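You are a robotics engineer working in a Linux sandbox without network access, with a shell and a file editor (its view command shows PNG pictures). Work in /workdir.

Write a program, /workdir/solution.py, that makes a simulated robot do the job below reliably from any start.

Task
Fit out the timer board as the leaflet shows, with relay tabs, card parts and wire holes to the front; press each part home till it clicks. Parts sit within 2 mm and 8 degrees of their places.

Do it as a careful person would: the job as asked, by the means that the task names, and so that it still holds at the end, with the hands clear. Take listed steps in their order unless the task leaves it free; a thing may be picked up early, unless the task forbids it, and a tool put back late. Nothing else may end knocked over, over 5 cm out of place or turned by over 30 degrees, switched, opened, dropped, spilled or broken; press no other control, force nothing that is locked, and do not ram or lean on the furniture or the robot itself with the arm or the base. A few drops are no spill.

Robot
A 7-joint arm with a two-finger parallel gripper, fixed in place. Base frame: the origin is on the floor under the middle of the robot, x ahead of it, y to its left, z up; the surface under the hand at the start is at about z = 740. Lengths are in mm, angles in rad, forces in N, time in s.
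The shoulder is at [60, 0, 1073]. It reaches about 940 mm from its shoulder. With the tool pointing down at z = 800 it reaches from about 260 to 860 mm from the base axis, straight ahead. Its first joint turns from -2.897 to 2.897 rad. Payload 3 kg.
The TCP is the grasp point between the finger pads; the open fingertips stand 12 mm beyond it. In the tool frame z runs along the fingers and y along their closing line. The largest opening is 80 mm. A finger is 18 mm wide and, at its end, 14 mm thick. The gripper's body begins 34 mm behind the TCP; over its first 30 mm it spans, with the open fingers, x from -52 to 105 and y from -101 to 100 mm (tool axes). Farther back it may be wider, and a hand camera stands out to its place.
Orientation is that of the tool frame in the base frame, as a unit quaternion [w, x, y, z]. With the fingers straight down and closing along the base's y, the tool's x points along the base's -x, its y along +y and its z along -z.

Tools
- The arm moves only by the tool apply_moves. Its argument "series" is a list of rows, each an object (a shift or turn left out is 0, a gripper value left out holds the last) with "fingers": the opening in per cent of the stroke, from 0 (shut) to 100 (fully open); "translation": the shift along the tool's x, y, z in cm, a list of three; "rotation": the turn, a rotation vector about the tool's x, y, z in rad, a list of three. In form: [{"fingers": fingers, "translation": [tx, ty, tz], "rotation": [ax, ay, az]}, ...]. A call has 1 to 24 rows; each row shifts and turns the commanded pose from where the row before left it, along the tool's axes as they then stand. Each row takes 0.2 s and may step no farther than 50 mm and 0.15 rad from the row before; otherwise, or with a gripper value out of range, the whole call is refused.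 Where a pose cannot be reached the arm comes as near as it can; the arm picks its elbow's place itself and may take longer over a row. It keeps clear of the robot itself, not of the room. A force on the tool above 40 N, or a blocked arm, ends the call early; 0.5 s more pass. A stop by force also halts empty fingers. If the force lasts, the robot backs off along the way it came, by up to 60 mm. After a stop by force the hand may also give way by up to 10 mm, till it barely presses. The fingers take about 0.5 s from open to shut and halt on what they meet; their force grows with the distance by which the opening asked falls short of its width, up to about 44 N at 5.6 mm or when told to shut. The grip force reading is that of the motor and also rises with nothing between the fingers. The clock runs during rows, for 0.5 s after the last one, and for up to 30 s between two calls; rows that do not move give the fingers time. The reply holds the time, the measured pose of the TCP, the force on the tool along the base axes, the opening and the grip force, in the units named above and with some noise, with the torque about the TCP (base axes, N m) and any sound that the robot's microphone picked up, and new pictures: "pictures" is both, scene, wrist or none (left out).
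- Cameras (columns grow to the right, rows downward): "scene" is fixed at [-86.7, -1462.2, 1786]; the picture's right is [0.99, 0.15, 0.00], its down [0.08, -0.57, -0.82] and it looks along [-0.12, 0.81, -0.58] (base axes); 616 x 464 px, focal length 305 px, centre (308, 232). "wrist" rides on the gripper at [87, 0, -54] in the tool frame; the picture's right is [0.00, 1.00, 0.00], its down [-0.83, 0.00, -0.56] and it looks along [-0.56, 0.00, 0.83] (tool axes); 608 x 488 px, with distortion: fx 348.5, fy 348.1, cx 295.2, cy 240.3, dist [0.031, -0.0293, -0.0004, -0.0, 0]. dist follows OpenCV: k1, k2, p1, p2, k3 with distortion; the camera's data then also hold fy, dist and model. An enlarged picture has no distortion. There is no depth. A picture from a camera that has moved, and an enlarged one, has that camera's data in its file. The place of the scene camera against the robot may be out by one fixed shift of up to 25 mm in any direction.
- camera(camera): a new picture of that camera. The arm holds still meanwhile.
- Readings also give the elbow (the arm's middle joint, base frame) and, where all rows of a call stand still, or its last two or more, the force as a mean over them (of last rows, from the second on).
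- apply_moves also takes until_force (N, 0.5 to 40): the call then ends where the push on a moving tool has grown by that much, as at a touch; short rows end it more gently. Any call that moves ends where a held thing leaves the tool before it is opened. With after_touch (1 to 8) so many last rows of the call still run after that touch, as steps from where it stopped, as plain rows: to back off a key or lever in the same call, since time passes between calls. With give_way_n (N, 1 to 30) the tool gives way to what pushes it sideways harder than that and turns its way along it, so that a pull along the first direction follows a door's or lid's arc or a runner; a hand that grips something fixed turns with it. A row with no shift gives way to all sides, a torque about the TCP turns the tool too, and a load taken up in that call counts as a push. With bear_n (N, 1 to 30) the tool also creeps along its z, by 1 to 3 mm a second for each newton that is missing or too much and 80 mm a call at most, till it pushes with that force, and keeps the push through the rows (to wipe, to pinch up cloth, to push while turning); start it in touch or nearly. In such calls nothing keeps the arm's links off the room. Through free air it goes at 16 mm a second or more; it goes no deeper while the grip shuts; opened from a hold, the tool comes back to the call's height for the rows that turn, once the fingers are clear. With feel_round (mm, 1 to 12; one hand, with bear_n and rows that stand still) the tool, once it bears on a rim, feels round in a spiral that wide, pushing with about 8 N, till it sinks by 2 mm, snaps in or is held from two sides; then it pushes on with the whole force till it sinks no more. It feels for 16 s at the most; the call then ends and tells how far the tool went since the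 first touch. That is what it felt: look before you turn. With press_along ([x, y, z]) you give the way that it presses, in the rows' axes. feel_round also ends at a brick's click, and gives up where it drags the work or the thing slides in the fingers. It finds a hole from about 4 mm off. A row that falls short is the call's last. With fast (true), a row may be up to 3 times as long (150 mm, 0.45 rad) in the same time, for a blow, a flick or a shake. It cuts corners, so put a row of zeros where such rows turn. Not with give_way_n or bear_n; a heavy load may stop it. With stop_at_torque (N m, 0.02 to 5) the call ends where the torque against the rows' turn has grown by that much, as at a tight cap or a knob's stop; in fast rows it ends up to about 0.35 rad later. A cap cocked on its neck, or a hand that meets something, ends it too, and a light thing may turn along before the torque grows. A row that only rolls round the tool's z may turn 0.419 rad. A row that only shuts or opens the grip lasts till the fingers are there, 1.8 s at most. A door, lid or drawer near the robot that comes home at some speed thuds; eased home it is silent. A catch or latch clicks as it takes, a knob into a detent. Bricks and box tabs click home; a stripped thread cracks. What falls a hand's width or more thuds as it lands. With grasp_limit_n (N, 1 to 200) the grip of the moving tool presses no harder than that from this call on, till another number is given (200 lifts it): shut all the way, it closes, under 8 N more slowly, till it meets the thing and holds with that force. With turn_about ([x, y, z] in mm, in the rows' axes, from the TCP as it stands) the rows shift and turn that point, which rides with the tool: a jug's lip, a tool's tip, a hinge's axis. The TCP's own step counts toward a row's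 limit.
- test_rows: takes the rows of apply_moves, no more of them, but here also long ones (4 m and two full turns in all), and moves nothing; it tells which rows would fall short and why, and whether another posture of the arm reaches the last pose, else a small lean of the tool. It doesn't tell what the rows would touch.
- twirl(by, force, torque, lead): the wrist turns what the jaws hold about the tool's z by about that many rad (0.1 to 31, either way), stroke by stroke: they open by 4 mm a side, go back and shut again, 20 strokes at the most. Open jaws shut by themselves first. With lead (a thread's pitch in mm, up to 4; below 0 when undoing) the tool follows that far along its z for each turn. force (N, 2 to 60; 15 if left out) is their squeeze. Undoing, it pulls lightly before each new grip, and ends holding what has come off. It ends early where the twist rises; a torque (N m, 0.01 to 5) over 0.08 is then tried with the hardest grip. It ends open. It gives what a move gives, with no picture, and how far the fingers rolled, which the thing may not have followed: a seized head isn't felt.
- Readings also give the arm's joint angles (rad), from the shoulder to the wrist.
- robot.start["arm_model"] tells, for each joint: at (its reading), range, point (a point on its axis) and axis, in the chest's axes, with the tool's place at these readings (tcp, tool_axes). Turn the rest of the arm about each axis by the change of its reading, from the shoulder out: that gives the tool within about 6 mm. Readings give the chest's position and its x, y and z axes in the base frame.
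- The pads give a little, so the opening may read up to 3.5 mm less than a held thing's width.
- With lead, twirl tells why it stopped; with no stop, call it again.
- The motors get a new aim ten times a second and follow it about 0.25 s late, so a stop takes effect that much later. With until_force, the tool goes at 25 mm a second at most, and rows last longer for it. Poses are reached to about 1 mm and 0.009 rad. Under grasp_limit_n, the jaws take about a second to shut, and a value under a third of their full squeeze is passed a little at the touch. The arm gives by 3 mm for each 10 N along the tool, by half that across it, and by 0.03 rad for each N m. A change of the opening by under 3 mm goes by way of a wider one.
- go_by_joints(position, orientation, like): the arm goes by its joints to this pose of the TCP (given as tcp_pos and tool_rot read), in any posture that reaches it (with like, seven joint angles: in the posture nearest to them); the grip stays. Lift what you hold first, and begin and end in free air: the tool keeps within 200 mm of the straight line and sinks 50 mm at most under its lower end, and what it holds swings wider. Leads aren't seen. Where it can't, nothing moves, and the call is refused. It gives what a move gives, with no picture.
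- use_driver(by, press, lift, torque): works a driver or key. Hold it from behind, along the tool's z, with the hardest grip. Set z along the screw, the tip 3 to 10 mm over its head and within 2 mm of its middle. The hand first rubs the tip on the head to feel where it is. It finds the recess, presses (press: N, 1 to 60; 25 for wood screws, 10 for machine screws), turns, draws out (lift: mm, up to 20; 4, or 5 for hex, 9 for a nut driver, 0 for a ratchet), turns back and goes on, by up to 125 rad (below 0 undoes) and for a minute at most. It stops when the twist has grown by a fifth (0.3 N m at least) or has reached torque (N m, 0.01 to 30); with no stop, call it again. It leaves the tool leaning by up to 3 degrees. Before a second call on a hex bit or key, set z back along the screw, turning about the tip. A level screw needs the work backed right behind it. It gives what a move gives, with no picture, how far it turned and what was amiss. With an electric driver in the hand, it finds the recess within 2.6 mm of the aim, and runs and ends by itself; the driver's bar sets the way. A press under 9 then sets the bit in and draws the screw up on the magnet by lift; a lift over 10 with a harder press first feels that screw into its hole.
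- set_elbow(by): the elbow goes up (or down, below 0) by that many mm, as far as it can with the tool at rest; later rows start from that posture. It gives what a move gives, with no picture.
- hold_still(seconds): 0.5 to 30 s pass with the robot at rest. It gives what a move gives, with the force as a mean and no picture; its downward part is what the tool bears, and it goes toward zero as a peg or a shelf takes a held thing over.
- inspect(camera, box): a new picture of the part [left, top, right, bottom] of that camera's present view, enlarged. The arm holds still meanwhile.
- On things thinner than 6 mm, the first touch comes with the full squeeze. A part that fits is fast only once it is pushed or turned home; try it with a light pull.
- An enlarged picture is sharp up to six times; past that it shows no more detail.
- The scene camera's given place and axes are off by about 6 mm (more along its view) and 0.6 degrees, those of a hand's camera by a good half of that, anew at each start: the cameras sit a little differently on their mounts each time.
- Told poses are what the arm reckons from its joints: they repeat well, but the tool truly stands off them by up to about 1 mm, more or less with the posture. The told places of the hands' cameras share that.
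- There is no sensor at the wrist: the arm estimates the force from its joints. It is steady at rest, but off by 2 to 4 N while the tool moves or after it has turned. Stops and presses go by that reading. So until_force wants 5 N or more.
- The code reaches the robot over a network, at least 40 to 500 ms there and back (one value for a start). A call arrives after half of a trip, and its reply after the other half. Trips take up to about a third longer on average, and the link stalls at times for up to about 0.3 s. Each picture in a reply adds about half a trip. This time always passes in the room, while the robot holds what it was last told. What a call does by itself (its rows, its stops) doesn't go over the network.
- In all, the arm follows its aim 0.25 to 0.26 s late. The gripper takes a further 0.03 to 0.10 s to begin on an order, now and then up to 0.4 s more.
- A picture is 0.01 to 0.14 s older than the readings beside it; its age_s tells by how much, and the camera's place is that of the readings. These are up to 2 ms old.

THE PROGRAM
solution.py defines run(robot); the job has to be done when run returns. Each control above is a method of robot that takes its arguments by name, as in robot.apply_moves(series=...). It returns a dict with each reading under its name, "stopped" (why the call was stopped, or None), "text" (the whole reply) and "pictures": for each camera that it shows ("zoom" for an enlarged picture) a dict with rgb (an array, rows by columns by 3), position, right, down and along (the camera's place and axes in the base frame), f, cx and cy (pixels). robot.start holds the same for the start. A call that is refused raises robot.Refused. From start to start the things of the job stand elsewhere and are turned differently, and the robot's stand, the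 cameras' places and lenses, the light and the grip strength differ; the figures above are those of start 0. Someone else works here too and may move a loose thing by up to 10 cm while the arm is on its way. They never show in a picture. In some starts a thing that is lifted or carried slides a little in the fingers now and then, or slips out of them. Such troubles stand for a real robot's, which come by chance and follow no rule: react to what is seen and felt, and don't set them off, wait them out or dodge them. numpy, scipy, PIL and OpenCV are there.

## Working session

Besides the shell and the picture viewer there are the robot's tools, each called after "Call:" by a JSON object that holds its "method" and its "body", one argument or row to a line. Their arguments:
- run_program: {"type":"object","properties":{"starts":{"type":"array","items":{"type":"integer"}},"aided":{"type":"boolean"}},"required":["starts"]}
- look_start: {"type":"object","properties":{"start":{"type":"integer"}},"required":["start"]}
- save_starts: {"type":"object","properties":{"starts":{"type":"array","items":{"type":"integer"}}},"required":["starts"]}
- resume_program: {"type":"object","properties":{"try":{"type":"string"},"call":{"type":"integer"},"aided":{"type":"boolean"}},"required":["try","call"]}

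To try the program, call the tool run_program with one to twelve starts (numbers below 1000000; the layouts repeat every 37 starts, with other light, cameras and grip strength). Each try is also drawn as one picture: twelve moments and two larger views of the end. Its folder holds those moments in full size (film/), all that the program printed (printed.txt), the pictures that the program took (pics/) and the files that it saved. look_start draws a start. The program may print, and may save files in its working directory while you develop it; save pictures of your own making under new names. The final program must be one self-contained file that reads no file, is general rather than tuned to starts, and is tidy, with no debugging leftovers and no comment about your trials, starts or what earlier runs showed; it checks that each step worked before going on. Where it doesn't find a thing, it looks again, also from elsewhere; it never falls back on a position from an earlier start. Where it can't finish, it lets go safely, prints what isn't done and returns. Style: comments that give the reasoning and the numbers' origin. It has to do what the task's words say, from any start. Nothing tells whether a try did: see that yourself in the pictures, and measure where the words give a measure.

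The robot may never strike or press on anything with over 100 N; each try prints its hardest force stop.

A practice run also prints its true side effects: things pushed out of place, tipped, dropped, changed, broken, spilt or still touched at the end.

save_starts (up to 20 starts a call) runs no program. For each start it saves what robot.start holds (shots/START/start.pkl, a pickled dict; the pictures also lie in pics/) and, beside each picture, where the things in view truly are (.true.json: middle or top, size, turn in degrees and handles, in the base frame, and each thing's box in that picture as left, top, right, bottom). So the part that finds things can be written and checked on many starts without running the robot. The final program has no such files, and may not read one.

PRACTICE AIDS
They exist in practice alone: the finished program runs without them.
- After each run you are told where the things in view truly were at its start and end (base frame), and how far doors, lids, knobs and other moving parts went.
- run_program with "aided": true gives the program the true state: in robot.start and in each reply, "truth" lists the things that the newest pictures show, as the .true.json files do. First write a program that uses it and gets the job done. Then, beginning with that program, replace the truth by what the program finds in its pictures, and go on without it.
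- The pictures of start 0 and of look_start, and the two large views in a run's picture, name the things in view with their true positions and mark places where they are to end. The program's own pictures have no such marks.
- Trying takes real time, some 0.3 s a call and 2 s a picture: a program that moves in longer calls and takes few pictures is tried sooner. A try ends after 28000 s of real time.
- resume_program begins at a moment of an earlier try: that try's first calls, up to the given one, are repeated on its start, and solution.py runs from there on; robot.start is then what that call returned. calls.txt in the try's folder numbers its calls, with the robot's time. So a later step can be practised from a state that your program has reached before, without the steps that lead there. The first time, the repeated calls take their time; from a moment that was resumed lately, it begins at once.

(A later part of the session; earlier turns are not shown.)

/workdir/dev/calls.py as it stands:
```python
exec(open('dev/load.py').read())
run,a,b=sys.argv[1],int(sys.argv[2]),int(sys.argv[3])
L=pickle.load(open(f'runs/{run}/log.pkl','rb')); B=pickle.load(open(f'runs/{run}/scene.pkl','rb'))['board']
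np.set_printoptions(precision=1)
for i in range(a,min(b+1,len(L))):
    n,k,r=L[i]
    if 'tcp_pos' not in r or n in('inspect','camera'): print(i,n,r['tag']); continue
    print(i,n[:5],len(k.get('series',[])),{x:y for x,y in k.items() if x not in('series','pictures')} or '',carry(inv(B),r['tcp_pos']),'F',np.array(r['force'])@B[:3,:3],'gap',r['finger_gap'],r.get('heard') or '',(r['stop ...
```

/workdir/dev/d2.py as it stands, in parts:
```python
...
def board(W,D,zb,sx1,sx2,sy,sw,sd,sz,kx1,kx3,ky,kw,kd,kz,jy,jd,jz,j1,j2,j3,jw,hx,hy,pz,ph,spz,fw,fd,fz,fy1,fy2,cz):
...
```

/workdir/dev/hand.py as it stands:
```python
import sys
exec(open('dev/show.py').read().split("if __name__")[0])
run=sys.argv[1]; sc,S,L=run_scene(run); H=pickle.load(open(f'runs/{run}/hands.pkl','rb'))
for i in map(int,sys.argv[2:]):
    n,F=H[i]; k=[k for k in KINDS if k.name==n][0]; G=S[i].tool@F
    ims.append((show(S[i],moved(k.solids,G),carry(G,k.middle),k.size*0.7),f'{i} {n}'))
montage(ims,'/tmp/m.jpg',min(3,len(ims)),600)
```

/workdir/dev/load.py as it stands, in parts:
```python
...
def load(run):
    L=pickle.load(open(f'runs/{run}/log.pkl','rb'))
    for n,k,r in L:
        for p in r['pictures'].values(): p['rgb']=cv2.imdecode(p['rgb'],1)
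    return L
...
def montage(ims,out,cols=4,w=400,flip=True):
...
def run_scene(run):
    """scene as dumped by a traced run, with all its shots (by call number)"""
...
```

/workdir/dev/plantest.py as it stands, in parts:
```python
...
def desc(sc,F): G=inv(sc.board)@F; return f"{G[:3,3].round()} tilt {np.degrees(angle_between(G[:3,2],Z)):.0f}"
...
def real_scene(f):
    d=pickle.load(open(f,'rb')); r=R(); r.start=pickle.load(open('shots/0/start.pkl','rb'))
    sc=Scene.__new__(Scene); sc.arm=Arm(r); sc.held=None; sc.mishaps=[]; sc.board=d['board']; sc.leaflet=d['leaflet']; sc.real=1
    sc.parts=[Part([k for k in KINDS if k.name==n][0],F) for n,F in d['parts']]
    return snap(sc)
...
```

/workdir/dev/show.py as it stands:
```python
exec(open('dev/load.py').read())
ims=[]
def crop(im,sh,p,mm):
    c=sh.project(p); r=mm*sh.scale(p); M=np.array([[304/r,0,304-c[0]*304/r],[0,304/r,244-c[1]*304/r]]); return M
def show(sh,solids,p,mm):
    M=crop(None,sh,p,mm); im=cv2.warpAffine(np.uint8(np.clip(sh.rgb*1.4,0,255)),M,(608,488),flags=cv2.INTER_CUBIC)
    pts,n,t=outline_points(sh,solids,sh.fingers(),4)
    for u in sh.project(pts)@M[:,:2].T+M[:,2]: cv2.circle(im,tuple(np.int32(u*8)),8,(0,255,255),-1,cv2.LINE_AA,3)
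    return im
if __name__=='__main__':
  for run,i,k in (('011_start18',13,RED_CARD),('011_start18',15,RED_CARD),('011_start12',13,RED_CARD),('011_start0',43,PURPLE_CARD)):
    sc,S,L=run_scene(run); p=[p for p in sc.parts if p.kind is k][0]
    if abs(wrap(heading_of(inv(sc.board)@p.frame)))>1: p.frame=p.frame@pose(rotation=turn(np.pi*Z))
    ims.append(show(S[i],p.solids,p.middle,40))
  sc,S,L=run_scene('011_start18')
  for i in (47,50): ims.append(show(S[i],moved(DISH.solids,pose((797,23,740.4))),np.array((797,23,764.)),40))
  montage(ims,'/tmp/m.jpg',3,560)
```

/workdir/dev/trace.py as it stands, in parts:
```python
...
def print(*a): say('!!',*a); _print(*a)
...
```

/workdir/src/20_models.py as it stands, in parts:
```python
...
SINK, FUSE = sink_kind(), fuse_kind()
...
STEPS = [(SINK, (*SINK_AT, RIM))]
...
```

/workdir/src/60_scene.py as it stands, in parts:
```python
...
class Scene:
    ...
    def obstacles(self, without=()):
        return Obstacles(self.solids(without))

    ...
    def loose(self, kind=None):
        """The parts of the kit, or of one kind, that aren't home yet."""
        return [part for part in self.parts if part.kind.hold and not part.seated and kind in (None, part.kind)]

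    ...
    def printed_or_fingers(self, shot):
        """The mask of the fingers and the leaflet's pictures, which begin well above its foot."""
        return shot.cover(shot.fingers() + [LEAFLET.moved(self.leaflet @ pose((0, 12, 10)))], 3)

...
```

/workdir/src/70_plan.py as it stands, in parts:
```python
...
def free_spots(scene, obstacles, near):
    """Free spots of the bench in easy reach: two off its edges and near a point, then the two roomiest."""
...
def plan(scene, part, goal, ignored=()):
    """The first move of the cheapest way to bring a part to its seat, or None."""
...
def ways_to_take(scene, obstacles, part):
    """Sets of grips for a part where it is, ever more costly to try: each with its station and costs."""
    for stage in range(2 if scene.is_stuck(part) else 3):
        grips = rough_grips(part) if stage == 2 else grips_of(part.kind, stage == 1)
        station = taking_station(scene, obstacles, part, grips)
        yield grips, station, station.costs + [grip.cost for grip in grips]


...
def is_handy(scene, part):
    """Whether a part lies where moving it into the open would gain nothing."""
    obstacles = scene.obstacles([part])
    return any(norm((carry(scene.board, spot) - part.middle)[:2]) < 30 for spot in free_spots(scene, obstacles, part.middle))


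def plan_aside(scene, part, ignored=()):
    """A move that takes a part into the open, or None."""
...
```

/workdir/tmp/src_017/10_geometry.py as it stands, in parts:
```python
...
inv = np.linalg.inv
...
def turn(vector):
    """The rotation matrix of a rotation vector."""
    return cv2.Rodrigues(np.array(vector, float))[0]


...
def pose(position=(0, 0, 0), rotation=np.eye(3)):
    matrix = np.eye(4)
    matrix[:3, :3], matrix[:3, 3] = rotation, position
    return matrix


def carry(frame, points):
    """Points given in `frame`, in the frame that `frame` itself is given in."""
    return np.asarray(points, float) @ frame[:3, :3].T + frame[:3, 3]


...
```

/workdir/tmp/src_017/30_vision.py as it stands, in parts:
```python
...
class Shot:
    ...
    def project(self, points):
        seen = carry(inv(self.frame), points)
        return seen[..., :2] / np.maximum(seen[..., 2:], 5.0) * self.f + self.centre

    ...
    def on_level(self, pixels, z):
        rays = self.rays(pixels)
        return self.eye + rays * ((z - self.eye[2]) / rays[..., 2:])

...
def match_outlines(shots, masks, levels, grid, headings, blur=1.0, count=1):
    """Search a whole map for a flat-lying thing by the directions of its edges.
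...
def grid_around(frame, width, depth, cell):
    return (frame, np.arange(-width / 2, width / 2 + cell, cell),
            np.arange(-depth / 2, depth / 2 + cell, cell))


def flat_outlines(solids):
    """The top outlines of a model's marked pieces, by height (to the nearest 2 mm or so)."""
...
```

```bash
cd /workdir && cat dev/pics.py dev/load.py; cat src/30_vision.py
```

```text
exec(open('dev/load.py').read())
run=sys.argv[1]; L=pickle.load(open(f'runs/{run}/log.pkl','rb')); ims=[]
want=[]
for a in sys.argv[2:]:
    if '-' in a: x,y=map(int,a.split('-')); want+=range(x,y+1)
    else: want.append(int(a))
for i in want:
    for p in L[i][2]['pictures'].values(): ims.append((cv2.imdecode(p['rgb'],1),f"{i} {L[i][2]['tag']}"))
montage(ims,'/tmp/m.jpg',cols=min(4 if len(ims)>6 else 3,len(ims)),w=400 if len(ims)>6 else 520)
import pickle,json,time,glob,sys
for _f in sorted(glob.glob('src/[1-9]*.py')): exec(compile(open(_f).read(),_f,'exec'))
np.set_printoptions(suppress=True,linewidth=170,precision=3)
def load(run):
    L=pickle.load(open(f'runs/{run}/log.pkl','rb'))
    for n,k,r in L:
        for p in r['pictures'].values(): p['rgb']=cv2.imdecode(p['rgb'],1)
    return L
class FakeRobot:
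    def __init__(s,L): s.start=L[0][2]
def shots_of(L,cam=None):
    a=Arm(FakeRobot(L))
    if cam: a.camera=cam
    out=[]
    for n,k,r in L:
        a.take(r)
        if r['pictures']: a.shot.tag=r['tag']; a.shot.truth=r.get('truth'); out.append(a.shot)
    return a,out
def montage(ims,out,cols=4,w=400,flip=True):
    T=[]
    for im in ims:
        lab=None
        if isinstance(im,tuple): im,lab=im
        im=np.uint8(np.clip(im,0,255))
        im=cv2.resize(im[::-1,::-1,::-1] if flip else im[...,::-1],(w,int(w*488/608)),interpolation=cv2.INTER_AREA)
        if lab: cv2.putText(im,lab,(4,16),0,0.5,(0,255,255),1)
        T.append(im)
    while len(T)%cols: T.append(T[0]*0)
    cv2.imwrite(out,np.vstack([np.hstack(T[i:i+cols]) for i in range(0,len(T),cols)]),[1,90])
def draw(shot,solids,im=None,col=(255,0,255),blockers=()):
    im=np.uint8(shot.rgb.clip(0,255)) if im is None else im
    p,n,t=outline_points(shot,solids,shot.fingers()+list(blockers),4)
    for u in shot.project(p): cv2.circle(im,tuple(np.int32(u*8)),6,col,-1,cv2.LINE_AA,3)
    return im
import os
def calibrated(run):
    """shots, board with a cached calibration"""
    L=load(run); a,S=shots_of(L); f=f'runs/{run}/cal.pkl'
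    sv=[x for x in S if x.tag=='survey'][:3]
    if os.path.exists(f): a.camera.__dict__,board=pickle.load(open(f,'rb'))
    else:
        sh=sv[1]; c=sh.on_level(sh.centre,740); az=np.arctan2(c[1],c[0])-np.pi/2
        _,board=match_board(sh,c,500,2.5,az+np.radians(np.arange(-45,46,3)))
        measure_colour_cast(a.camera,sv,board)
        board=calibrate(a.camera,sv+[x for x in S if x.tag=='cal'],board); pickle.dump((a.camera.__dict__,board),open(f,'wb'))
    return a,S,board
def scene_of(run):
    """scene (no parts) and shots of a traced run"""
    L=load(run); a,S=shots_of(L); f=f'runs/{run}/cal.pkl'
    sv=[x for x in S if x.tag=='survey'][:3]
    if os.path.exists(f): a.camera.__dict__,board,lf=pickle.load(open(f,'rb'))
    else:
        sh=sv[1]; c=sh.on_level(sh.centre,740); az=np.arctan2(c[1],c[0])-np.pi/2
        _,board=match_board(sh,c,500,2.5,az+np.radians(np.arange(-45,46,3)))
        measure_colour_cast(a.camera,sv,board)
        board=calibrate(a.camera,sv+[x for x in S if x.tag=='cal'],board); lf=find_leaflet(sv,board); pickle.dump((a.camera.__dict__,board,lf),open(f,'wb'))
    sc=Scene.__new__(Scene); sc.arm=a; sc.parts=[]; sc.held=None; sc.mishaps=[]; sc.board=board; sc.leaflet=lf
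    return sc,S,L
def run_scene(run):
    """scene as dumped by a traced run, with all its shots (by call number)"""
    L=load(run); d=pickle.load(open(f'runs/{run}/scene.pkl','rb')); a=Arm(FakeRobot(L)); a.camera.__dict__=d['camera']; S={}
    for i,(n,k,r) in enumerate(L):
        a.take(r)
        if r['pictures']: a.shot.tag=r['tag']; S[i]=a.shot
    sc=Scene.__new__(Scene); sc.arm=a; sc.held=None; sc.mishaps=[]; sc.board=d['board']; sc.leaflet=d['leaflet']
    sc.parts=[Part([k for k in KINDS if k.name==n][0],F) for n,F in d['parts']]
    return sc,S,L


# ---------------------------------------------------------------------------------------------
# Pictures, and fitting the models' outlines to them
# ---------------------------------------------------------------------------------------------
# Each colour's lead over the others, as weights of red, green and blue. Divided by the
# brightness it is the same on lit and shaded faces, and near zero on anything grey.
# "lime" sets the terminal blocks off from the board's bluer green as well.
HUES = {"green": (-1, 1.4, -0.4), "lime": (1.4, 1.3, -2.7), "blue": (-1, 0, 1), "yellow": (0.4, 0.6, -1),
        "orange": (1, -0.3, -0.7), "red": (1, -0.6, -0.4), "purple": (0.45, -1.5, 1.05)}
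# The parts' places on the colour wheel, in degrees. Each holds to about 5; the board is at 146.
HUE_ANGLES = {"red": 1, "orange": 22, "yellow": 45, "lime": 126, "blue": 220, "purple": 261}


def tone_of(rgb, tone):
    """How strongly colours show a tone; a clear edge is a step of 0.2 or more."""
    if tone.startswith("not "):
        return -tone_of(rgb, tone[4:])
    bright = rgb.mean(-1)
    if tone in HUES:
        return rgb @ np.float32(HUES[tone]) / (bright + 25) / 2
    return np.log(bright + 25) * (-1 if tone == "dark" else 1)


class Camera:
    """What calibration adds to the told data of the wrist camera, and its colour cast."""

    def __init__(self):
        self.mount, self.lens, self.gains = np.eye(4), 1.0, np.ones(3, np.float32)


class Shot:
    """One undistorted wrist picture. `frame` is the camera's pose: x right, y down, z ahead."""

    def __init__(self, picture, camera, tool, gap):
        self.camera, self.tool, self.gap = camera, tool, gap
        self.raw, self.told_f = picture["rgb"], picture["f"]
        self.centre = np.array([picture["cx"], picture["cy"]])
        if "dist" in picture:
            lens = np.array([[self.told_f, 0, self.centre[0]],
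                             [0, picture["fy"], self.centre[1]], [0, 0, 1]])
            square = lens.copy()
            square[1, 1] = self.told_f
            maps = cv2.initUndistortRectifyMap(lens, np.array(picture["dist"], float), None, square,
                                               self.raw.shape[1::-1], cv2.CV_32FC1)
            self.raw = cv2.remap(self.raw, *maps, cv2.INTER_LINEAR, borderMode=cv2.BORDER_REPLICATE)
        axes = np.stack([picture["right"], picture["down"], picture["along"]], 1)
        self.told = pose(picture["position"], Rotation.from_matrix(axes).as_matrix())
        self.size = np.array(self.raw.shape[1::-1])

    @property
    def rgb(self):
        return cv2.GaussianBlur(self.raw.astype(np.float32), (0, 0), 0.6) * self.camera.gains

    @property
    def frame(self):
        return self.told @ self.camera.mount

    @property
    def eye(self):
        return self.frame[:3, 3]

    @property
    def f(self):
        return self.told_f * self.camera.lens

    def project(self, points):
        seen = carry(inv(self.frame), points)
        return seen[..., :2] / np.maximum(seen[..., 2:], 5.0) * self.f + self.centre

    def rays(self, pixels):
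        flat = (np.asarray(pixels, float) - self.centre) / self.f
        return np.concatenate([flat, np.ones_like(flat[..., :1])], -1) @ self.frame[:3, :3].T

    def on_level(self, pixels, z):
        rays = self.rays(pixels)
        return self.eye + rays * ((z - self.eye[2]) / rays[..., 2:])

    def inside(self, pixels, margin=0):
        return np.all((pixels >= margin) & (pixels <= self.size - 1 - margin), -1)

    def scale(self, point):
        """Pixels per mm at a point."""
        return self.f / max(carry(inv(self.frame), point)[2], 5.0)

    def fingers(self):
        return moved(finger_solids(round(self.gap, 1), 0.6), self.tool)

    def cover(self, solids, grow=0):
        """The mask of the pixels that solids cover, grown by some pixels."""
        mask = np.zeros(self.raw.shape[:2], np.uint8)
        for solid in solids:
            hull = cv2.convexHull(np.int32(self.project(solid.corners).clip(-3e4, 3e4) * 8))
            cv2.fillConvexPoly(mask, hull, 1, shift=3)
        if grow:
            mask = cv2.dilate(mask, cv2.getStructuringElement(cv2.MORPH_ELLIPSE, (2 * grow + 1,) * 2))
        return mask > 0


def colour_mask(shot, hue):
    angle, saturation, value = cv2.split(cv2.cvtColor(shot.rgb / 255, cv2.COLOR_RGB2HSV))
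    return (abs((angle - HUE_ANGLES[hue] + 180) % 360 - 180) < 10.5) & (saturation > 0.27) & (value > 0.08)


def colour_patches(shot, hue, hidden):
    """The patches of a part's colour outside a mask, each as an array of its pixels."""
    mask = cv2.morphologyEx(np.uint8(colour_mask(shot, hue) & ~hidden), cv2.MORPH_OPEN, np.ones((3, 3)))
    count, labels = cv2.connectedComponents(cv2.morphologyEx(mask, cv2.MORPH_CLOSE, np.ones((5, 5))))
    rows, columns = np.nonzero(labels)
    pixels, labels = np.c_[columns, rows], labels[rows, columns]
    return [pixels[labels == label] for label in range(1, count)]


def outline_points(shot, solids, blockers, spacing=5):
    """Points on the visible outlines of solids: places, outward picture normals and tones."""
    eye, points, normals, owners = shot.eye, [], [], []
    for number, solid in enumerate(solids):
        if solid.tone is None:
            continue
        if solid.facing is not None and angle_between(solid.facing, eye - solid.corners[0]) > 1.35:
            continue
        flat = shot.project(solid.corners)
        if np.any(flat.max(0) < 0) or np.any(flat.min(0) > shot.size):
            continue
        hull = cv2.convexHull(np.float32(flat), returnPoints=False)[:, 0]
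        sides = flat[np.roll(hull, -1)] - flat[hull]
        lengths = norm(sides, axis=1) + 1e-9
        ends = np.cumsum(lengths)
        count = int(np.clip(ends[-1] / spacing, 8, 400))
        along = (np.arange(count) + 0.5) * ends[-1] / count
        side = np.searchsorted(ends, along)
        left = ((ends[side] - along) / lengths[side])[:, None]
        points.append(solid.corners[hull[side]] * left
                      + solid.corners[np.roll(hull, -1)[side]] * (1 - left))
        normals.append(sides[side, ::-1] * (1, -1) / lengths[side, None])
        owners += [number] * count
    if not points:
        return np.zeros((0, 3)), np.zeros((0, 2)), np.array([], str)
    points, normals, owners = np.vstack(points), np.vstack(normals), np.array(owners)
    tones = np.array([str(solid.tone) for solid in solids])[owners]
    pixels = shot.project(points)
    keep = shot.inside(pixels, 3)
    # Look just past each point: something nearer hides it, and its like behind it leaves no edge.
    beside = points + 0.25 * normals @ shot.frame[:3, :2].T
    nearer = 1 - 0.8 / norm(points - eye, axis=1)
    for number, solid in enumerate(list(solids) + list(blockers)):
        if solid.opaque:
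            flat = shot.project(solid.corners)
            test = np.flatnonzero(keep & (owners != number)
                                  & np.all((pixels > flat.min(0) - 4) & (pixels < flat.max(0) + 4), 1))
            entry = solid.entry(eye, beside[test])
            alike = (tones[test] == solid.tone) & (solid.tone != "any")
            keep[test] = (entry > nearer[test]) & ~(alike & np.isfinite(entry))
    return points[keep], normals[keep], tones[keep]


def find_edges(shot, rgb, points, normals, tones, reach):
    """Search `reach` pixels along each normal for the edge: its offset, and how clear it is (0..1)."""
    steps = np.arange(-np.ceil(reach) - 2, np.ceil(reach) + 2.1, 0.5)
    spots = np.float32(shot.project(points)[:, None] + normals[:, None] * steps[:, None])
    profile = cv2.remap(rgb, spots[..., 0], spots[..., 1], cv2.INTER_LINEAR,
                        borderMode=cv2.BORDER_REPLICATE)
    drop = np.zeros((len(points), len(steps) - 6))
    for tone in set(tones):
        level = tone_of(profile[tones == tone], tone)
        fall = level[:, :-6] - level[:, 6:]
        drop[tones == tone] = abs(fall) if tone == "any" else fall
    # The tone picks the edge, but the plain colour slope places it: that one isn't biased.
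    slope = norm(profile[:, 2:-4] - profile[:, 4:-2], axis=2)
    clear = np.clip((drop - 0.03) / 0.17, 0, 1)
    offsets = steps[3:-3]
    peak = np.zeros_like(slope, bool)
    peak[:, 1:-1] = (slope[:, 1:-1] >= slope[:, :-2]) & (slope[:, 1:-1] > slope[:, 2:])
    merit = peak * np.sqrt(drop.clip(0)) * clear * np.exp(-0.5 * (offsets / reach) ** 2)
    best = merit.argmax(1).clip(1, len(offsets) - 2)
    rows = np.arange(len(points))
    before, here, after = (slope[rows, best + k] for k in (-1, 0, 1))
    fine = 0.25 * (after - before) / np.maximum(2 * here - before - after, 1e-3)
    return offsets[best] + fine.clip(-0.25, 0.25), clear[rows, best] * (merit[rows, best] > 0)


def fit(shots, solids, place, spread, reaches, blockers=(), start=None):
    """Fit a model's outlines to pictures. Returns the parameters and the share of outline found.

    place(parameters, shot) gives the model's pose; `spread` holds each parameter's expected size,
    and `reaches` how far (mm) edges are looked for in each round. The last round only scores.
    """
    spread = np.asarray(spread, float)
    values = np.zeros(len(spread)) if start is None else np.array(start, float)
    pictures = [shot.rgb for shot in shots]
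    hiding = [shot.fingers() + list(blockers) for shot in shots]
    for round_number, reach in enumerate(reaches):
        found, hits, total = [], 0.0, 0
        for shot, rgb, hidden_by in zip(shots, pictures, hiding):
            frame = place(values, shot)
            points, normals, tones = outline_points(shot, moved(solids, frame), hidden_by)
            if len(points) < 4:
                continue
            pixels = max(reach * shot.scale(points.mean(0)), 1.2)
            offsets, clear = find_edges(shot, rgb, points, normals, tones, pixels)
            targets = shot.project(points) + normals * offsets[:, None]
            found.append((shot, carry(inv(frame), points), normals, targets, clear, pixels))
            hits, total = hits + np.sum(clear * (abs(offsets) < pixels)), total + len(points)
        if not found or round_number == len(reaches) - 1:
            return values, hits / max(total, 20)

        def misses(trial):
            """Softened, so that a wrongly picked edge counts little; the spreads as a prior."""
            parts = [trial / spread]
            for shot, points, normals, targets, clear, pixels in found:
                seen = shot.project(carry(place(trial, shot), points))
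                miss = np.sum((seen - targets) * normals, 1) / (0.4 * pixels)
                parts.append(0.7 * clear * np.sign(miss) * np.sqrt(np.log1p(miss ** 2)))
            return np.concatenate(parts)

        values = least_squares(misses, values, x_scale=spread, method="lm", xtol=1e-3, ftol=1e-4,
                               max_nfev=8 * (len(values) + 1)).x


def level_view(shot, image, grid, z):
    """An image of a shot as a map of the level z. `grid` is (frame, xs, ys): its cells' places."""
    frame, xs, ys = grid
    points = carry(frame, np.stack(np.broadcast_arrays(xs[None], ys[:, None], z), -1))
    pixels = np.float32(shot.project(points))
    return cv2.remap(image, pixels[..., 0], pixels[..., 1], cv2.INTER_LINEAR)


def match_outlines(shots, masks, levels, grid, headings, blur=1.0, count=1):
    """Search a whole map for a flat-lying thing by the directions of its edges.

    `levels` maps heights to the thing's outlines there, and `masks` tell which pixels of each shot
    count. Returns the best places as (score, pose); a perfect match scores about 1.
    """
    frame, xs, ys = grid
    cell, fields = xs[1] - xs[0], {}
    for z in levels:
        field, weight = 0, 0
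        for shot, mask in zip(shots, masks):
            light = tone_of(shot.rgb, "light")
            finer = shot.scale(carry(frame, (xs.mean(), ys.mean(), z))) * cell
            if finer > 1.5:
                light = cv2.GaussianBlur(light, (0, 0), 0.4 * finer)
            light = level_view(shot, light, grid, z)
            valid = cv2.erode(level_view(shot, np.float32(mask), grid, z), np.ones((3, 3))) > 0.99
            slope = cv2.Sobel(light, -1, 1, 0) + 1j * cv2.Sobel(light, -1, 0, 1)
            # Squaring doubles the angle, so it doesn't matter which side of an edge is brighter.
            field = field + valid * slope ** 2 / (abs(slope) ** 2 + 0.06)
            weight = weight + valid
        field = field / np.maximum(weight, 1)
        fields[z] = cv2.GaussianBlur(np.float32(np.dstack([field.real, field.imag])), (0, 0), blur)
    radius = int(max(norm(o, axis=1).max() for group in levels.values() for o in group) / cell) + 2
    best, best_heading = np.full((len(ys), len(xs)), -1.0), np.zeros((len(ys), len(xs)))
    for heading in headings:
        score, length = 0, 0
        for z, outlines in levels.items():
            pattern = np.zeros((2 * radius + 1, 2 * radius + 1), complex)
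            for outline in outlines:
                ring = outline[cv2.convexHull(np.float32(outline), returnPoints=False)[:, 0]]
                ring = (ring @ (1, 1j)) * np.exp(1j * heading) / cell
                for a, b in zip(ring, np.roll(ring, -1)):
                    pieces = int(abs(b - a)) + 1
                    spots = a + (b - a) * (np.arange(pieces) + 0.5) / pieces + (radius + 0.5) * (1 + 1j)
                    np.add.at(pattern, (spots.imag.astype(int), spots.real.astype(int)),
                              -(b - a) ** 2 / abs(b - a) / pieces)
                    length += abs(b - a)
            for layer, part in enumerate((pattern.real, pattern.imag)):
                score = score + cv2.filter2D(fields[z][..., layer], -1, np.float32(part),
                                             borderType=cv2.BORDER_CONSTANT)
        better = score / length > best
        best[better], best_heading[better] = (score / length)[better], heading
    places = []
    for _ in range(count):
        row, column = np.unravel_index(best.argmax(), best.shape)
        places.append((best[row, column],
                       frame @ pose((xs[column], ys[row], 0), turn(best_heading[row, column] * Z))))
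        best[np.hypot(xs[None] - xs[column], ys[:, None] - ys[row]) < radius * cell] = -1
    return places


def grid_around(frame, width, depth, cell):
    return (frame, np.arange(-width / 2, width / 2 + cell, cell),
            np.arange(-depth / 2, depth / 2 + cell, cell))


def flat_outlines(solids):
    """The top outlines of a model's marked pieces, by height (to the nearest 2 mm or so)."""
    levels = {}
    for solid in solids:
        if solid.tone:
            top = solid.corners[:, 2].max()
            z = next((z for z in levels if abs(z - top) < 2), top)
            levels.setdefault(z, []).append(solid.corners[:, :2])
    return levels


def heading_of(frame):
    """The direction of a frame's x axis about the vertical."""
    return np.arctan2(frame[1, 0], frame[0, 0])
```

```bash
cd /workdir && cat > dev/multi.py <<'E'
exec(open('dev/load.py').read())
# multi.py run:call[:crop] ... -> /tmp/m.jpg ; "run:S<n>" = middle survey picture after call n, cropped on the board
ims=[]
for a in sys.argv[1:]:
    run,c=a.split(':'); sc,S,L=run_scene(run)
    if c[0]=='S':
        i=[i for i in S if i>int(c[1:]) and S[i].tag=='survey'][1]; sh=S[i]
        p=sh.project(carry(sc.board,(10,-25,20))).astype(int); im=sh.raw[max(p[1]-130,0):p[1]+130,max(p[0]-162,0):p[0]+162]
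    else: i=int(c); im=S[i].raw
    ims.append((im,f'{run} {i}'))
montage(ims,'/tmp/m.jpg',cols=min(3,len(ims)),w=520)
E
./py dev/multi.py 020_start10:S97 020_start11:S78 020_start20:S121 020_start22:S80 020_start28:S82 020_start0:S104
```

```text
(no output)
```

View /tmp/m.jpg

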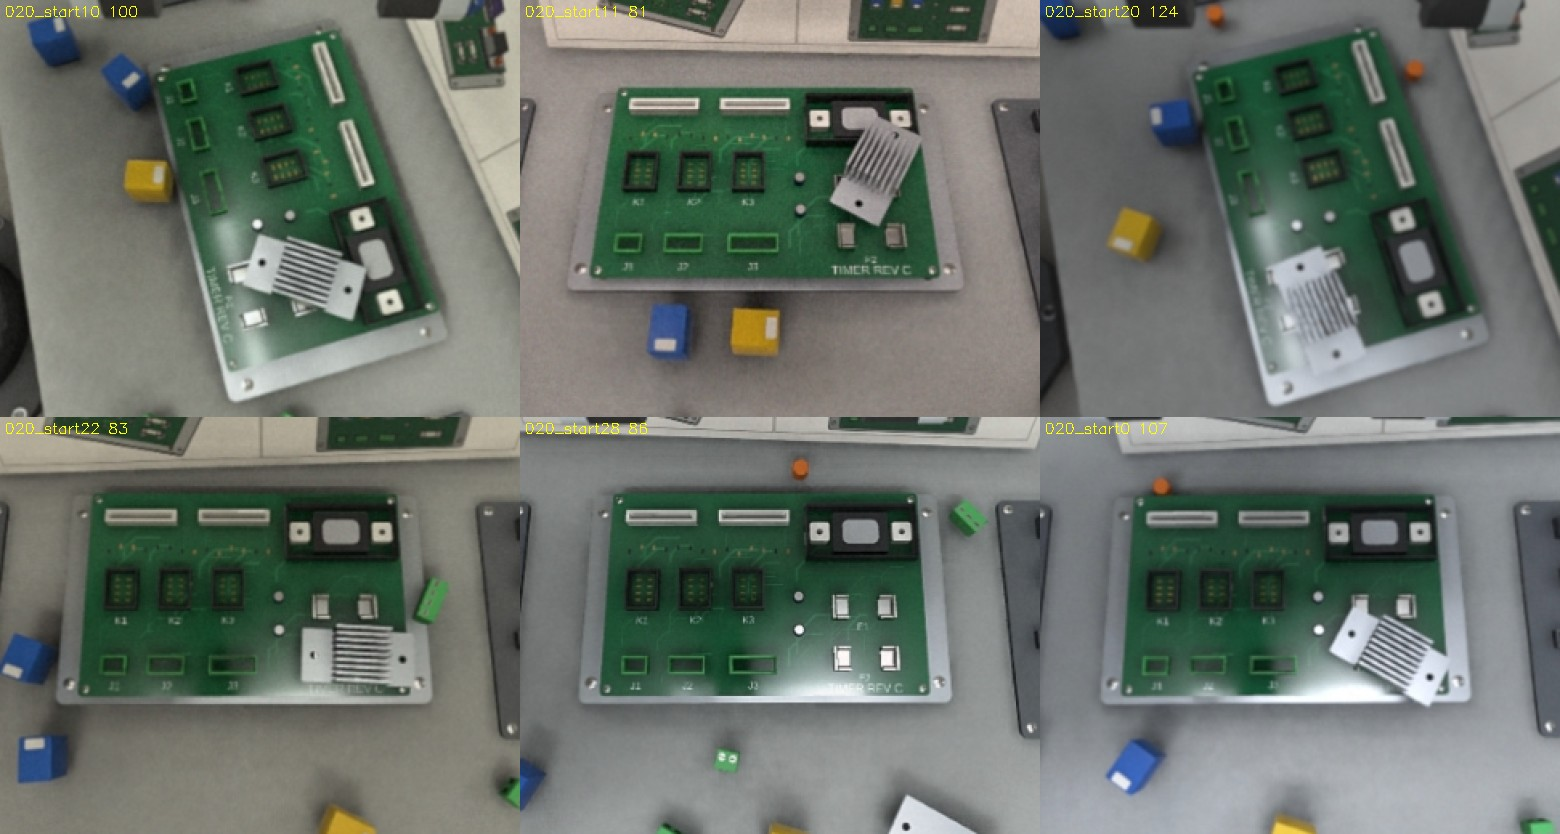

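```bash
cd /workdir && cat > /tmp/t2.py <<'E'
exec(open('dev/load.py').read())
import re
def search(sc,shots,kind=SINK):
    out=[]
    for shot in shots:
        mask=~sc.printed_or_fingers(shot)
        centre=shot.on_level(shot.centre,sc.board[2,3])
        for level in (0,25):
            grid=grid_around(pose((*centre[:2],sc.board[2,3]+level)),560,560,1.2)
            out+=[(s,F,level) for s,F in match_outlines([shot],[mask],flat_outlines(kind.solids),grid,np.radians(np.arange(0,180,5)),count=2)]
    return sorted(out,key=first,reverse=True)
for run in sys.argv[1:]:
    sc,S,L=run_scene(run); T=open(f'runs/{run}/trace.txt').read()
    m=re.search(r'\[(\d+)\] DROPPED heat sink',T)
    for after in [0]+([int(m[1])] if m else []):
        t=time.time(); shots=[S[i] for i in S if i>after and S[i].tag=='survey'][:3]; r=search(sc,shots)
        tr=[carry(inv(sc.board),p.middle)[:2].round() for p in sc.parts if p.kind is SINK]
        print(run,after,tr if not after else '',' | '.join(f"{s:.2f} {l} {carry(inv(sc.board),F[:3,3])[:2].round()}" for s,F,l in r[:5]),f'{time.time()-t:.0f}s',flush=True)
E
./py /tmp/t2.py 020_start{0,2,3,10,11,16,20,22,28}
```

```text
020_start0 0 [array([  75., -145.])] 0.65 0 [  76. -145.] | 0.54 0 [  75. -146.] | 0.54 25 [  88. -140.] | 0.50 25 [-86.  52.] | 0.47 0 [-74.  64.] 16s
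020_start0 104  0.63 25 [ 73. -48.] | 0.63 25 [ 69. -49.] | 0.59 0 [ 77. -45.] | 0.56 0 [ 58. -47.] | 0.49 25 [-86.  51.] 15s
020_start2 0 [array([  76., -140.])] 0.64 0 [  76. -140.] | 0.62 0 [  77. -140.] | 0.56 25 [  92. -144.] | 0.54 25 [-74.  54.] | 0.52 0 [-80.  64.] 15s
020_start2 83  0.59 0 [  74. -113.] | 0.55 25 [-74.  53.] | 0.54 25 [  83. -111.] | 0.53 0 [-82.  64.] | 0.52 25 [-86.  52.] 14s
020_start3 0 [array([  97., -136.])] 0.66 0 [  96. -137.] | 0.64 0 [  97. -136.] | 0.57 25 [ 110. -132.] | 0.54 25 [  91. -132.] | 0.51 0 [-73.  63.] 16s
020_start3 91  0.65 0 [  95. -130.] | 0.64 0 [  95. -130.] | 0.55 25 [ 108. -125.] | 0.53 25 [  90. -125.] | 0.52 25 [-86.  53.] 14s
020_start10 0 [array([  65., -109.])] 0.59 0 [  66. -109.] | 0.50 25 [  80. -109.] | 0.48 25 [-85.  53.] | 0.48 0 [  66. -108.] | 0.47 0 [-73.  63.] 15s
020_start10 97  0.65 25 [68. -8.] | 0.60 0 [65. -4.] | 0.50 25 [-78.  55.] | 0.49 0 [-76.  64.] | 0.46 0 [-85.  65.] 16s
020_start11 0 [array([  95., -122.])] 0.64 0 [  95. -122.] | 0.63 0 [  95. -122.] | 0.54 25 [  88. -121.] | 0.51 25 [ 106. -128.] | 0.51 25 [-73.  54.] 14s
020_start11 78  0.57 25 [75. -1.] | 0.56 25 [79. -0.] | 0.54 0 [83.  9.] | 0.51 0 [62.  9.] | 0.48 0 [-81.  57.] 15s
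020_start16 0 [array([252., 127.])] 0.51 25 [-86.  53.] | 0.50 25 [-74.  55.] | 0.50 0 [-73.  63.] | 0.49 0 [-81.  65.] | 0.45 25 [-9. 55.] 15s
020_start16 90  0.52 25 [-86.  52.] | 0.51 25 [-74.  55.] | 0.50 0 [-74.  63.] | 0.49 0 [-82.  64.] | 0.46 0 [ 3. 63.] 15s
020_start20 0 [array([  87., -141.])] 0.56 0 [  87. -143.] | 0.49 0 [  86. -141.] | 0.48 0 [-14.  64.] | 0.48 25 [-8. 53.] | 0.46 0 [ 4. 63.] 16s
020_start20 121  0.43 25 [-79.  53.] | 0.43 0 [-85.  63.] | 0.43 0 [-78.  60.] | 0.42 25 [-9. 58.] | 0.42 0 [-13.  64.] 16s
020_start22 0 [array([  81., -105.])] 0.61 0 [  81. -105.] | 0.53 0 [  81. -105.] | 0.51 25 [  96. -110.] | 0.50 25 [-86.  53.] | 0.49 0 [-73.  64.] 13s
020_start22 80  0.60 25 [ 74. -48.] | 0.58 25 [ 78. -50.] | 0.58 0 [ 80. -48.] | 0.54 0 [ 62. -40.] | 0.49 0 [-74.  64.] 12s
020_start28 0 [array([ 113., -142.])] 0.66 0 [ 113. -142.] | 0.62 0 [ 113. -142.] | 0.55 25 [ 105. -140.] | 0.53 25 [-87.  52.] | 0.52 0 [-74.  63.] 14s
020_start28 82  0.52 25 [-87.  53.] | 0.50 0 [-74.  63.] | 0.50 25 [-74.  56.] | 0.47 0 [-81.  65.] | 0.44 0 [-14.  65.] 16s
```

```bash
cd /workdir && ./py dev/pics.py 020_start28 83-96; ./py -c "
import pickle,numpy as np
B=pickle.load(open('runs/020_start28/scene.pkl','rb'))['board']; print(np.linalg.inv(B)@[532,153,753,1])"
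```

```text
[ 117.83478574 -172.20859327   12.57686956    1.        ]
```

View /tmp/m.jpg

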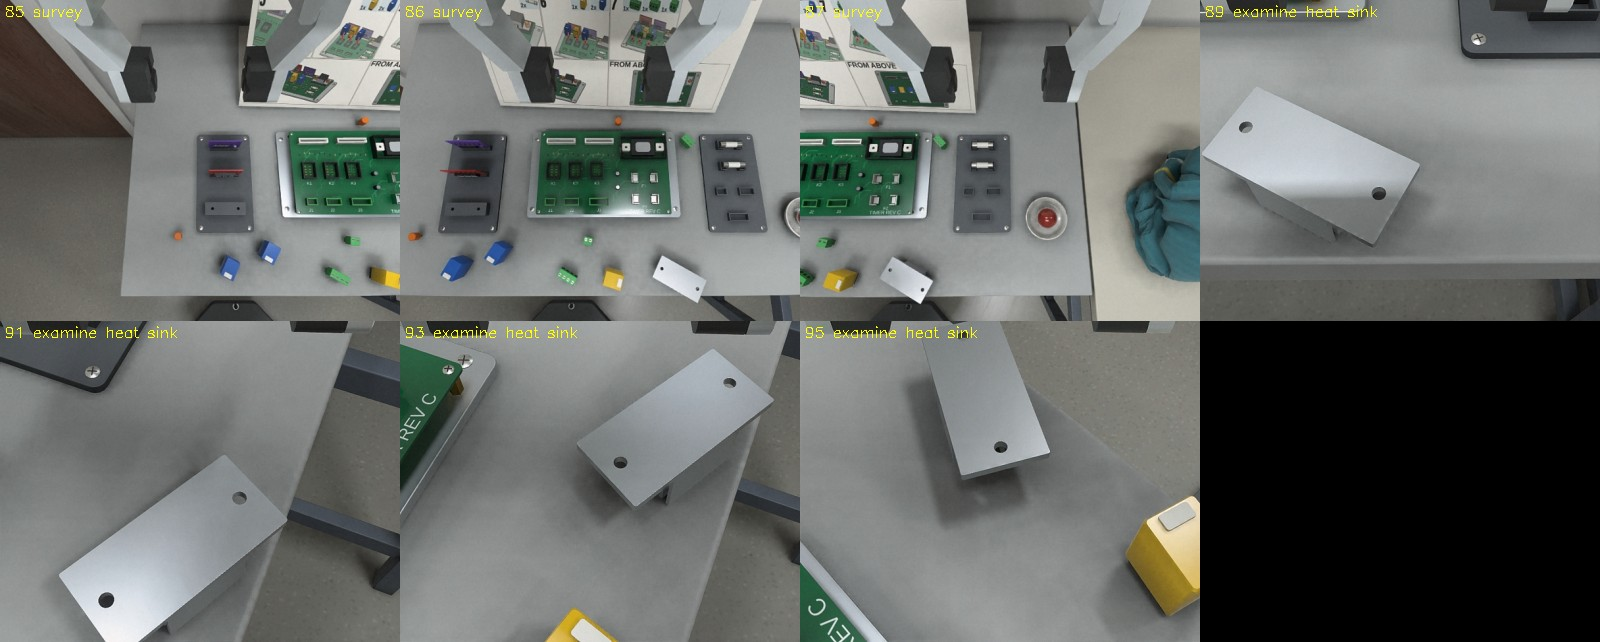

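```bash
cd /workdir && f(){ echo "== $1"; awk -v a=$2 -v b=$3 '{n=substr($1,2)+0} n>=a&&n<=b' runs/020_start$1/trace.txt | grep -v "examine lime \[\(0\.[01][0-9]*,* *\)*\] NOTH" | sed 's/  */ /g; s/terminal block/blk/' | cut -c1-${4:-170}; }; f 0 438 635 | grep -v "picked"; f 16 120 237; f 11 172 260 | head -20; grep "examine orange.*push pin" runs/020_start{11,16}/trace.txt | cut -c1-130
```

```text
== 0
[438] DROPPED short blk [-30.9 -79.4 78.2]
[438] !! short blk: the arm stopped on its way (dropped by the hook)
[447] examine orange [] NOTHING at [74. 46.7 22. ]
[456] examine lime [0.48, 0.49, 0.59] short blk [ -11. -130.5 7.6] yaw 67 tilt 89
[467] MOVE short blk own 0.2 to [-361.7 -145. 7.6] yaw -0 tilt 90 w 13 [-8.1 0. 16. ] pick h -88 lean 6 put h -180 lean 5 cpu 22
[481] in hand [0.72, 0.72, 0.67, 0.32] [-0. 0.2 0.1] [-0. 0. -0.]
[492] examine lime [0.66] short blk [-361.4 -145.1 7.8] yaw 52 tilt 90
[492] MOVE short blk own 0.6 final w 13 [-9.5 0. 18.1] pick h 180 lean 30 put h -180 lean 60 cpu 1
[506] in hand [0.72, 0.81, 0.82, 0.81] [ 0.7 0.1 -0.8] [ 0. -0.7 -0. ]
[511] !! short blk: no click, 4.8 mm short
[515] in hand [0.69, 0.68, 0.68, 0.67] [-0.2 0. 0.2] [ 0. -0.2 0. ]
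[522] !! short blk: no click, 4.2 mm short
[523] !! short blk: it doesn't click home
[526] in hand [0.69, 0.53, 0.62, 0.68] [-0. -0. 0.1] [-0. 0.2 -0. ]
[541] examine lime [0.62, 0.48, 0.47] short blk [-337.3 -141.7 7.8] yaw -176 tilt 90
[554] examine orange [0.0] NOTHING at [-412.1 141.6 22. ]
[559] examine orange [] NOTHING at [67.9 43.3 22. ]
[559] MOVE short blk own 0.6 final w 13 [-9.5 0. 18.1] pick h -90 lean 30 put h -180 lean 60 cpu 2
[577] in hand [0.79, 0.7, 0.69, 0.69] [ 0.5 0.2 -0.1] [-0. -0.2 -0. ]
[583] !! short blk: no click, 4.1 mm short
[586] in hand [0.83, 0.73, 0.83, 0.72] [ 0.7 -0.1 -0.8] [ 0. -0.8 -0. ]
[592] !! short blk: no click, 5.2 mm short
[593] !! short blk: it doesn't click home
[596] in hand [0.63, 0.54, 0.47, 0.6] [-0.3 -0. 0.1] [ 0. -0.6 0. ]
[607] examine lime [0.66] short blk [-334.8 -142.1 7.8] yaw -179 tilt 90
[607] MOVE short blk own 0.6 final w 13 [-9.5 0. 18.1] pick h -87 lean 30 put h -180 lean 60 cpu 15
[618] in hand [0.79, 0.79, 0.78, 0.78] [0.9 0.2 0.4] [0. 4.8 0. ]
[627] HOME board 0.86 [-0.3 0.2 -0.4] pushes 1 dz -0.5 snap
[627] MOVE medium blk own 0.1 final w 13 [ 0. 0. 23.5] pick h -22 lean 2 put h 0 lean 0 cpu 0
== 16
[121] HOME board 0.92 [-0.1 -0.2 0.3] pushes 1 dz 0.1 
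[121] MOVE push pin own 0.4 final w 13 [ 0. 0. 26.5] pick h 100 lean 1 put h 0 lean 0 cpu 0
[127] examine orange [] NOTHING at [-229.7 102.6 12.2]
[127] !! push pin: it isn't where it was
[134] examine orange [0.83] push pin [-287.7 132.6 23.3] yaw -46 tilt 180
[134] MOVE push pin own 0.4 final w 13 [ 0. 0. 26.5] pick h 57 lean 0 put h 0 lean 0 cpu 19
[144] picked share 0.88 [-0.3 -0. -0.3] gap 11.9 q [ 1.7 0.5 -0.2 2.2 0.2 0.5 1.1]
[147] in hand [0.8, 0.79, 0.63, 0.67] [-0. 0.2 0.1] [-0. -0.2 0. ]
[153] HOME board 0.69 [-0. 0.2 0.2] pushes 1 dz -1.3 snap
[153] MOVE push pin own 1.1 to [-334.9 5. 23. ] yaw -1 tilt 180 w 13 [-4.3 0. 5.7] pick h -91 lean 15 put h 179 lean 15 cpu 31
[165] picked share 0.86 [ 0.4 -0. 0. ] gap 11.9 q [ 1. 1. 0.3 1.4 -0.6 0.6 -2.3]
[167] in hand [0.97, 0.97, 0.97, 0.9] [-0.3 0.2 0.1] [ 0. 0.6 -0. ]
[175] examine orange [0.82] push pin [-334.6 5.3 23.1] yaw 75 tilt 180
[182] examine orange [0.84] push pin [-334.7 5.1 23.6] yaw -45 tilt 180
[189] examine orange [0.83] push pin [-334.3 5.1 23.4] yaw 46 tilt 180
[193] examine orange [] NOTHING at [-400.2 92.8 22. ]
[210] examine orange [0.84] push pin [-334.6 5.4 23.1] yaw -16 tilt 180
[237] examine orange [0.82] push pin [-335. 5.5 24. ] yaw -106 tilt 180
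[237] NO MOVE
[237] !! GAVE UP the push pin couldn't be found, taken or pressed home
[237] MOVE red display card own 0.0 final w 1.6 [ 0. 0. 48.] pick h 180 lean 4 put h -180 lean 0 cpu 0
== 11
[172] examine heat sink [0.09] NOTHING at [-102.1 -159.8 15. ]
[172] NO MOVE
[172] !! GAVE UP the heat sink couldn't be found, taken or pressed home
[172] MOVE push pin own 0.4 final w 13 [ 0. 0. 26.5] pick h -149 lean 0 put h 0 lean 0 cpu 0
[179] examine orange [] NOTHING at [-106.6 -176.7 12. ]
[179] !! push pin: it isn't where it was
[187] examine orange [0.77] push pin [-104.3 -117.4 23.4] yaw 46 tilt 180
[191] examine heat sink [0.07] NOTHING at [-196.3 -152.9 15. ]
[195] examine heat sink [0.17] NOTHING at [ -82.3 -112.3 15. ]
[198] examine heat sink [] NOTHING at [258. 170.3 15. ]
[202] examine heat sink [0.13] NOTHING at [ 178.2 -136.2 15. ]
[202] MOVE push pin own 0.4 final w 13 [ 0. 0. 26.5] pick h 81 lean 1 put h 0 lean 0 cpu 20
[213] picked share 0.83 [-0.2 0.3 0. ] gap 11.5 q [ 1.5 1. -0.2 1.3 0.2 0.9 0.6]
[216] in hand [0.79, 0.79, 0.8, 0.62] [ 0.2 0.2 -0.9] [-0. 0.3 -0. ]
[225] HOME board 0.71 [0.1 0.1 0.5] pushes 1 dz -0.6 snap
[232] examine orange [0.75] push pin [-104.5 -117.4 23.3] yaw -18 tilt 179
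[236] examine heat sink [0.1] NOTHING at [-196.6 -153.7 15. ]
[240] examine heat sink [0.16] NOTHING at [ -82.7 -112.3 15. ]
[242] examine heat sink [] NOTHING at [257.4 166.3 15. ]
runs/020_start11/trace.txt:[18] examine orange [0.94] push pin [-106.5 -176.6    0.5] yaw 76 tilt 0
runs/020_start11/trace.txt:[22] examine orange [0.92] push pin [-329.6  -72.1    0.3] yaw 156 tilt 1
runs/020_start11/trace.txt:[187] examine orange [0.77] push pin [-104.3 -117.4   23.4] yaw 46 tilt 180
runs/020_start11/trace.txt:[232] examine orange [0.75] push pin [-104.5 -117.4   23.3] yaw -18 tilt 179
runs/020_start11/trace.txt:[253] examine orange [0.72] push pin [-104.  -117.5   23.5] yaw 75 tilt 180
runs/020_start11/trace.txt:[277] examine orange [0.78] push pin [-104.3 -117.6   23.8] yaw 25 tilt 180
runs/020_start11/trace.txt:[301] examine orange [0.79] push pin [-104.2 -117.2   23.4] yaw -49 tilt 180
runs/020_start16/trace.txt:[19] examine orange [0.96] push pin [-313.8 -136.     0.7] yaw 72 tilt 0
runs/020_start16/trace.txt:[23] examine orange [0.93] push pin [-229.7  102.8    0.7] yaw 70 tilt 1
runs/020_start16/trace.txt:[134] examine orange [0.83] push pin [-287.7  132.6   23.3] yaw -46 tilt 180
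runs/020_start16/trace.txt:[175] examine orange [0.82] push pin [-334.6    5.3   23.1] yaw 75 tilt 180
runs/020_start16/trace.txt:[182] examine orange [0.84] push pin [-334.7    5.1   23.6] yaw -45 tilt 180
runs/020_start16/trace.txt:[189] examine orange [0.83] push pin [-334.3    5.1   23.4] yaw 46 tilt 180
runs/020_start16/trace.txt:[210] examine orange [0.84] push pin [-334.6    5.4   23.1] yaw -16 tilt 180
runs/020_start16/trace.txt:[237] examine orange [0.82] push pin [-335.     5.5   24. ] yaw -106 tilt 180
```

```bash
cd /workdir && cat > /tmp/t3.py <<'E'
exec(open('dev/plantest.py').read().split("if __name__")[0])
sc=real_scene('runs/020_start2/scene.pkl')
for kind,seat in STEPS[:-1]:
    p=sc.loose(kind)[0]; p.frame=sc.board@pose(seat); p.seated=True
p=sc.loose()[0]
for sg in (1,-1):
    p.frame=sc.board@pose((99.1,-107.8,6.5),turn(np.radians(118)*Z)@turn(sg*np.pi/2*X)); print(carry(inv(sc.board),p.middle),is_handy(sc,p))
    for g,st,c in ways_to_take(sc,sc.obstacles([p]),p): print('  ',len(g),np.isfinite(c).sum(),c.min())
    m=plan(sc,p,sc.board@pose(STEPS[-1][1])); print('plan',m and desc(sc,m.end)); m=plan_aside(sc,p); print('aside',m and desc(sc,m.end))
print(free_spots(sc,sc.obstacles([p]),p.middle))
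E
./py /tmp/t3.py;  f(){ echo "== $1"; awk -v a=$2 -v b=$3 '{n=substr($1,2)+0} n>=a&&n<=b' runs/020_start$1/trace.txt | grep -v "examine [a-z ]* \[\(0\.[01][0-9]*,* *\)*\] NOTH" | sed 's/  */ /g; s/terminal block/blk/' | cut -c1-${4:-170}; }; grep -h "DROPPED" runs/020_start{10,20,22}/trace.txt | cut -c1-60
```

```text
[ 109.43  -102.307    6.5  ] True
   42 0 inf
   18144 0 inf
   16088 132 2.1257309338024006
plan None
aside [ 115. -140.    6.] tilt 90
[  88.77  -113.293    6.5  ] True
   42 0 inf
   18144 526 0.9840333333333324
   16088 292 1.8403014812296572
plan [  78. -130.    6.] tilt 90
aside [  95. -140.    6.] tilt 90
[array([  90., -130.,    0.]), array([  -5., -130.,    0.]), array([-350., -145.,    0.]), array([-345.,  -55.,    0.])]
[78] DROPPED short terminal block [-334.2  -45.1  106.3]
[97] DROPPED heat sink [68.5 -3.7 76.2]
[702] DROPPED yellow relay [-43.5 -29.8  90. ]
[121] DROPPED heat sink [ 80.5 -14.6  74.6]
[719] DROPPED yellow relay [-18.6 -87.1  89.7]
[896] DROPPED long terminal block [ 81.2 -90.   77.5]
[80] DROPPED heat sink [ 75.5 -32.3  74.9]
[531] DROPPED blue relay [-137.6  -40.8   89.7]
[696] DROPPED long terminal block [105.8 -22.   75.3]
[773] DROPPED long terminal block [ 140.2 -110.7   75.2]
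```

```bash
cd /workdir && ./py dev/calls.py 020_start0 506 523 | cut -c1-150;  ./py dev/calls.py 020_start0 618 626 | cut -c1-150; ./py dev/hand.py 020_start0 506 515 618
```

```text
506 inspect hand short terminal block
507 camera press
508 apply 1  [-100.2  -53.7   49.5] F [ 2.7 -1.   1.7] gap 12.1  
509 apply 21 {'until_force': 21} [-100.4  -53.5   41. ] F [-0.2 -0.1  0.3] gap 12.1  stopped in row 14: the force on the tool changed by as much as wa
510 apply 19 {'until_force': 30} [-100.   -53.5   41. ] F [-0.5 -0.3  0.5] gap 12.1  stopped in row 9: the force on the tool changed by as much as was
511 apply 2  [-99.9 -53.4  41. ] F [-0.4  0.6 -1. ] gap 12.1  
512 apply 6  [-99.7 -53.6  57.6] F [ 0.6  0.8 -1.7] gap 12.1  
513 set_e 0 {'by': 200} [-99.9 -53.2  57.6] F [ 0.8 -0.1 -1.1] gap 12.1  
514 apply 7  [-99.9 -53.6  58.4] F [-0.4  0.5 -0.2] gap 12.1  
515 inspect hand short terminal block
516 camera press
517 apply 1  [-99.9 -53.6  50.2] F [ 0.9  0.8 -0.3] gap 12.1  
518 apply 1  [-99.8 -53.6  50.2] F [ 0.9  0.8 -0.1] gap 12.1  
519 apply 1  [-100.3  -53.7   49.4] F [1.  0.9 0.1] gap 12.1  
520 apply 21 {'until_force': 21} [-100.5  -53.5   41.1] F [-0.2 -0.4  1.9] gap 12.1  stopped in row 14: the force on the tool changed by as much as wa
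521 apply 19 {'until_force': 36} [-100.8  -53.4   41. ] F [-0.7 -1.5  0.4] gap 12.1  stopped in row 11: the force on the tool changed by as much as wa
522 apply 2  [-100.7  -53.5   41.1] F [-0.6 -1.1  2.6] gap 12.1  
523 apply 6  [-99.9 -53.5  58.4] F [-1.1 -1.7 -0.3] gap 12.1  
618 inspect hand short terminal block
619 camera press
620 apply 1  [-100.9  -52.9   50.8] F [ 3.  -2.   1.5] gap 12.1  
621 apply 1  [-99.3 -53.4  50.7] F [ 2.  -1.6  1.4] gap 12.1  
622 apply 1  [-100.5  -53.8   50.9] F [ 1.9 -1.9  0.9] gap 12.1  
623 apply 1  [-100.6  -53.7   51. ] F [ 1.6 -1.6  0.8] gap 12.1  
624 apply 21 {'until_force': 21} [-98.8 -53.3  38. ] F [3.4 2.  0.7] gap 12.1 snap stopped in row 18: the force on the tool changed by as much as was 
625 apply 2  [-98.9 -53.3  38. ] F [3.2 1.9 0.4] gap 12.1  
626 apply 1  [-100.   -53.8   37.5] F [ 0.9 -0.1 -0.5] gap 19.2  
```

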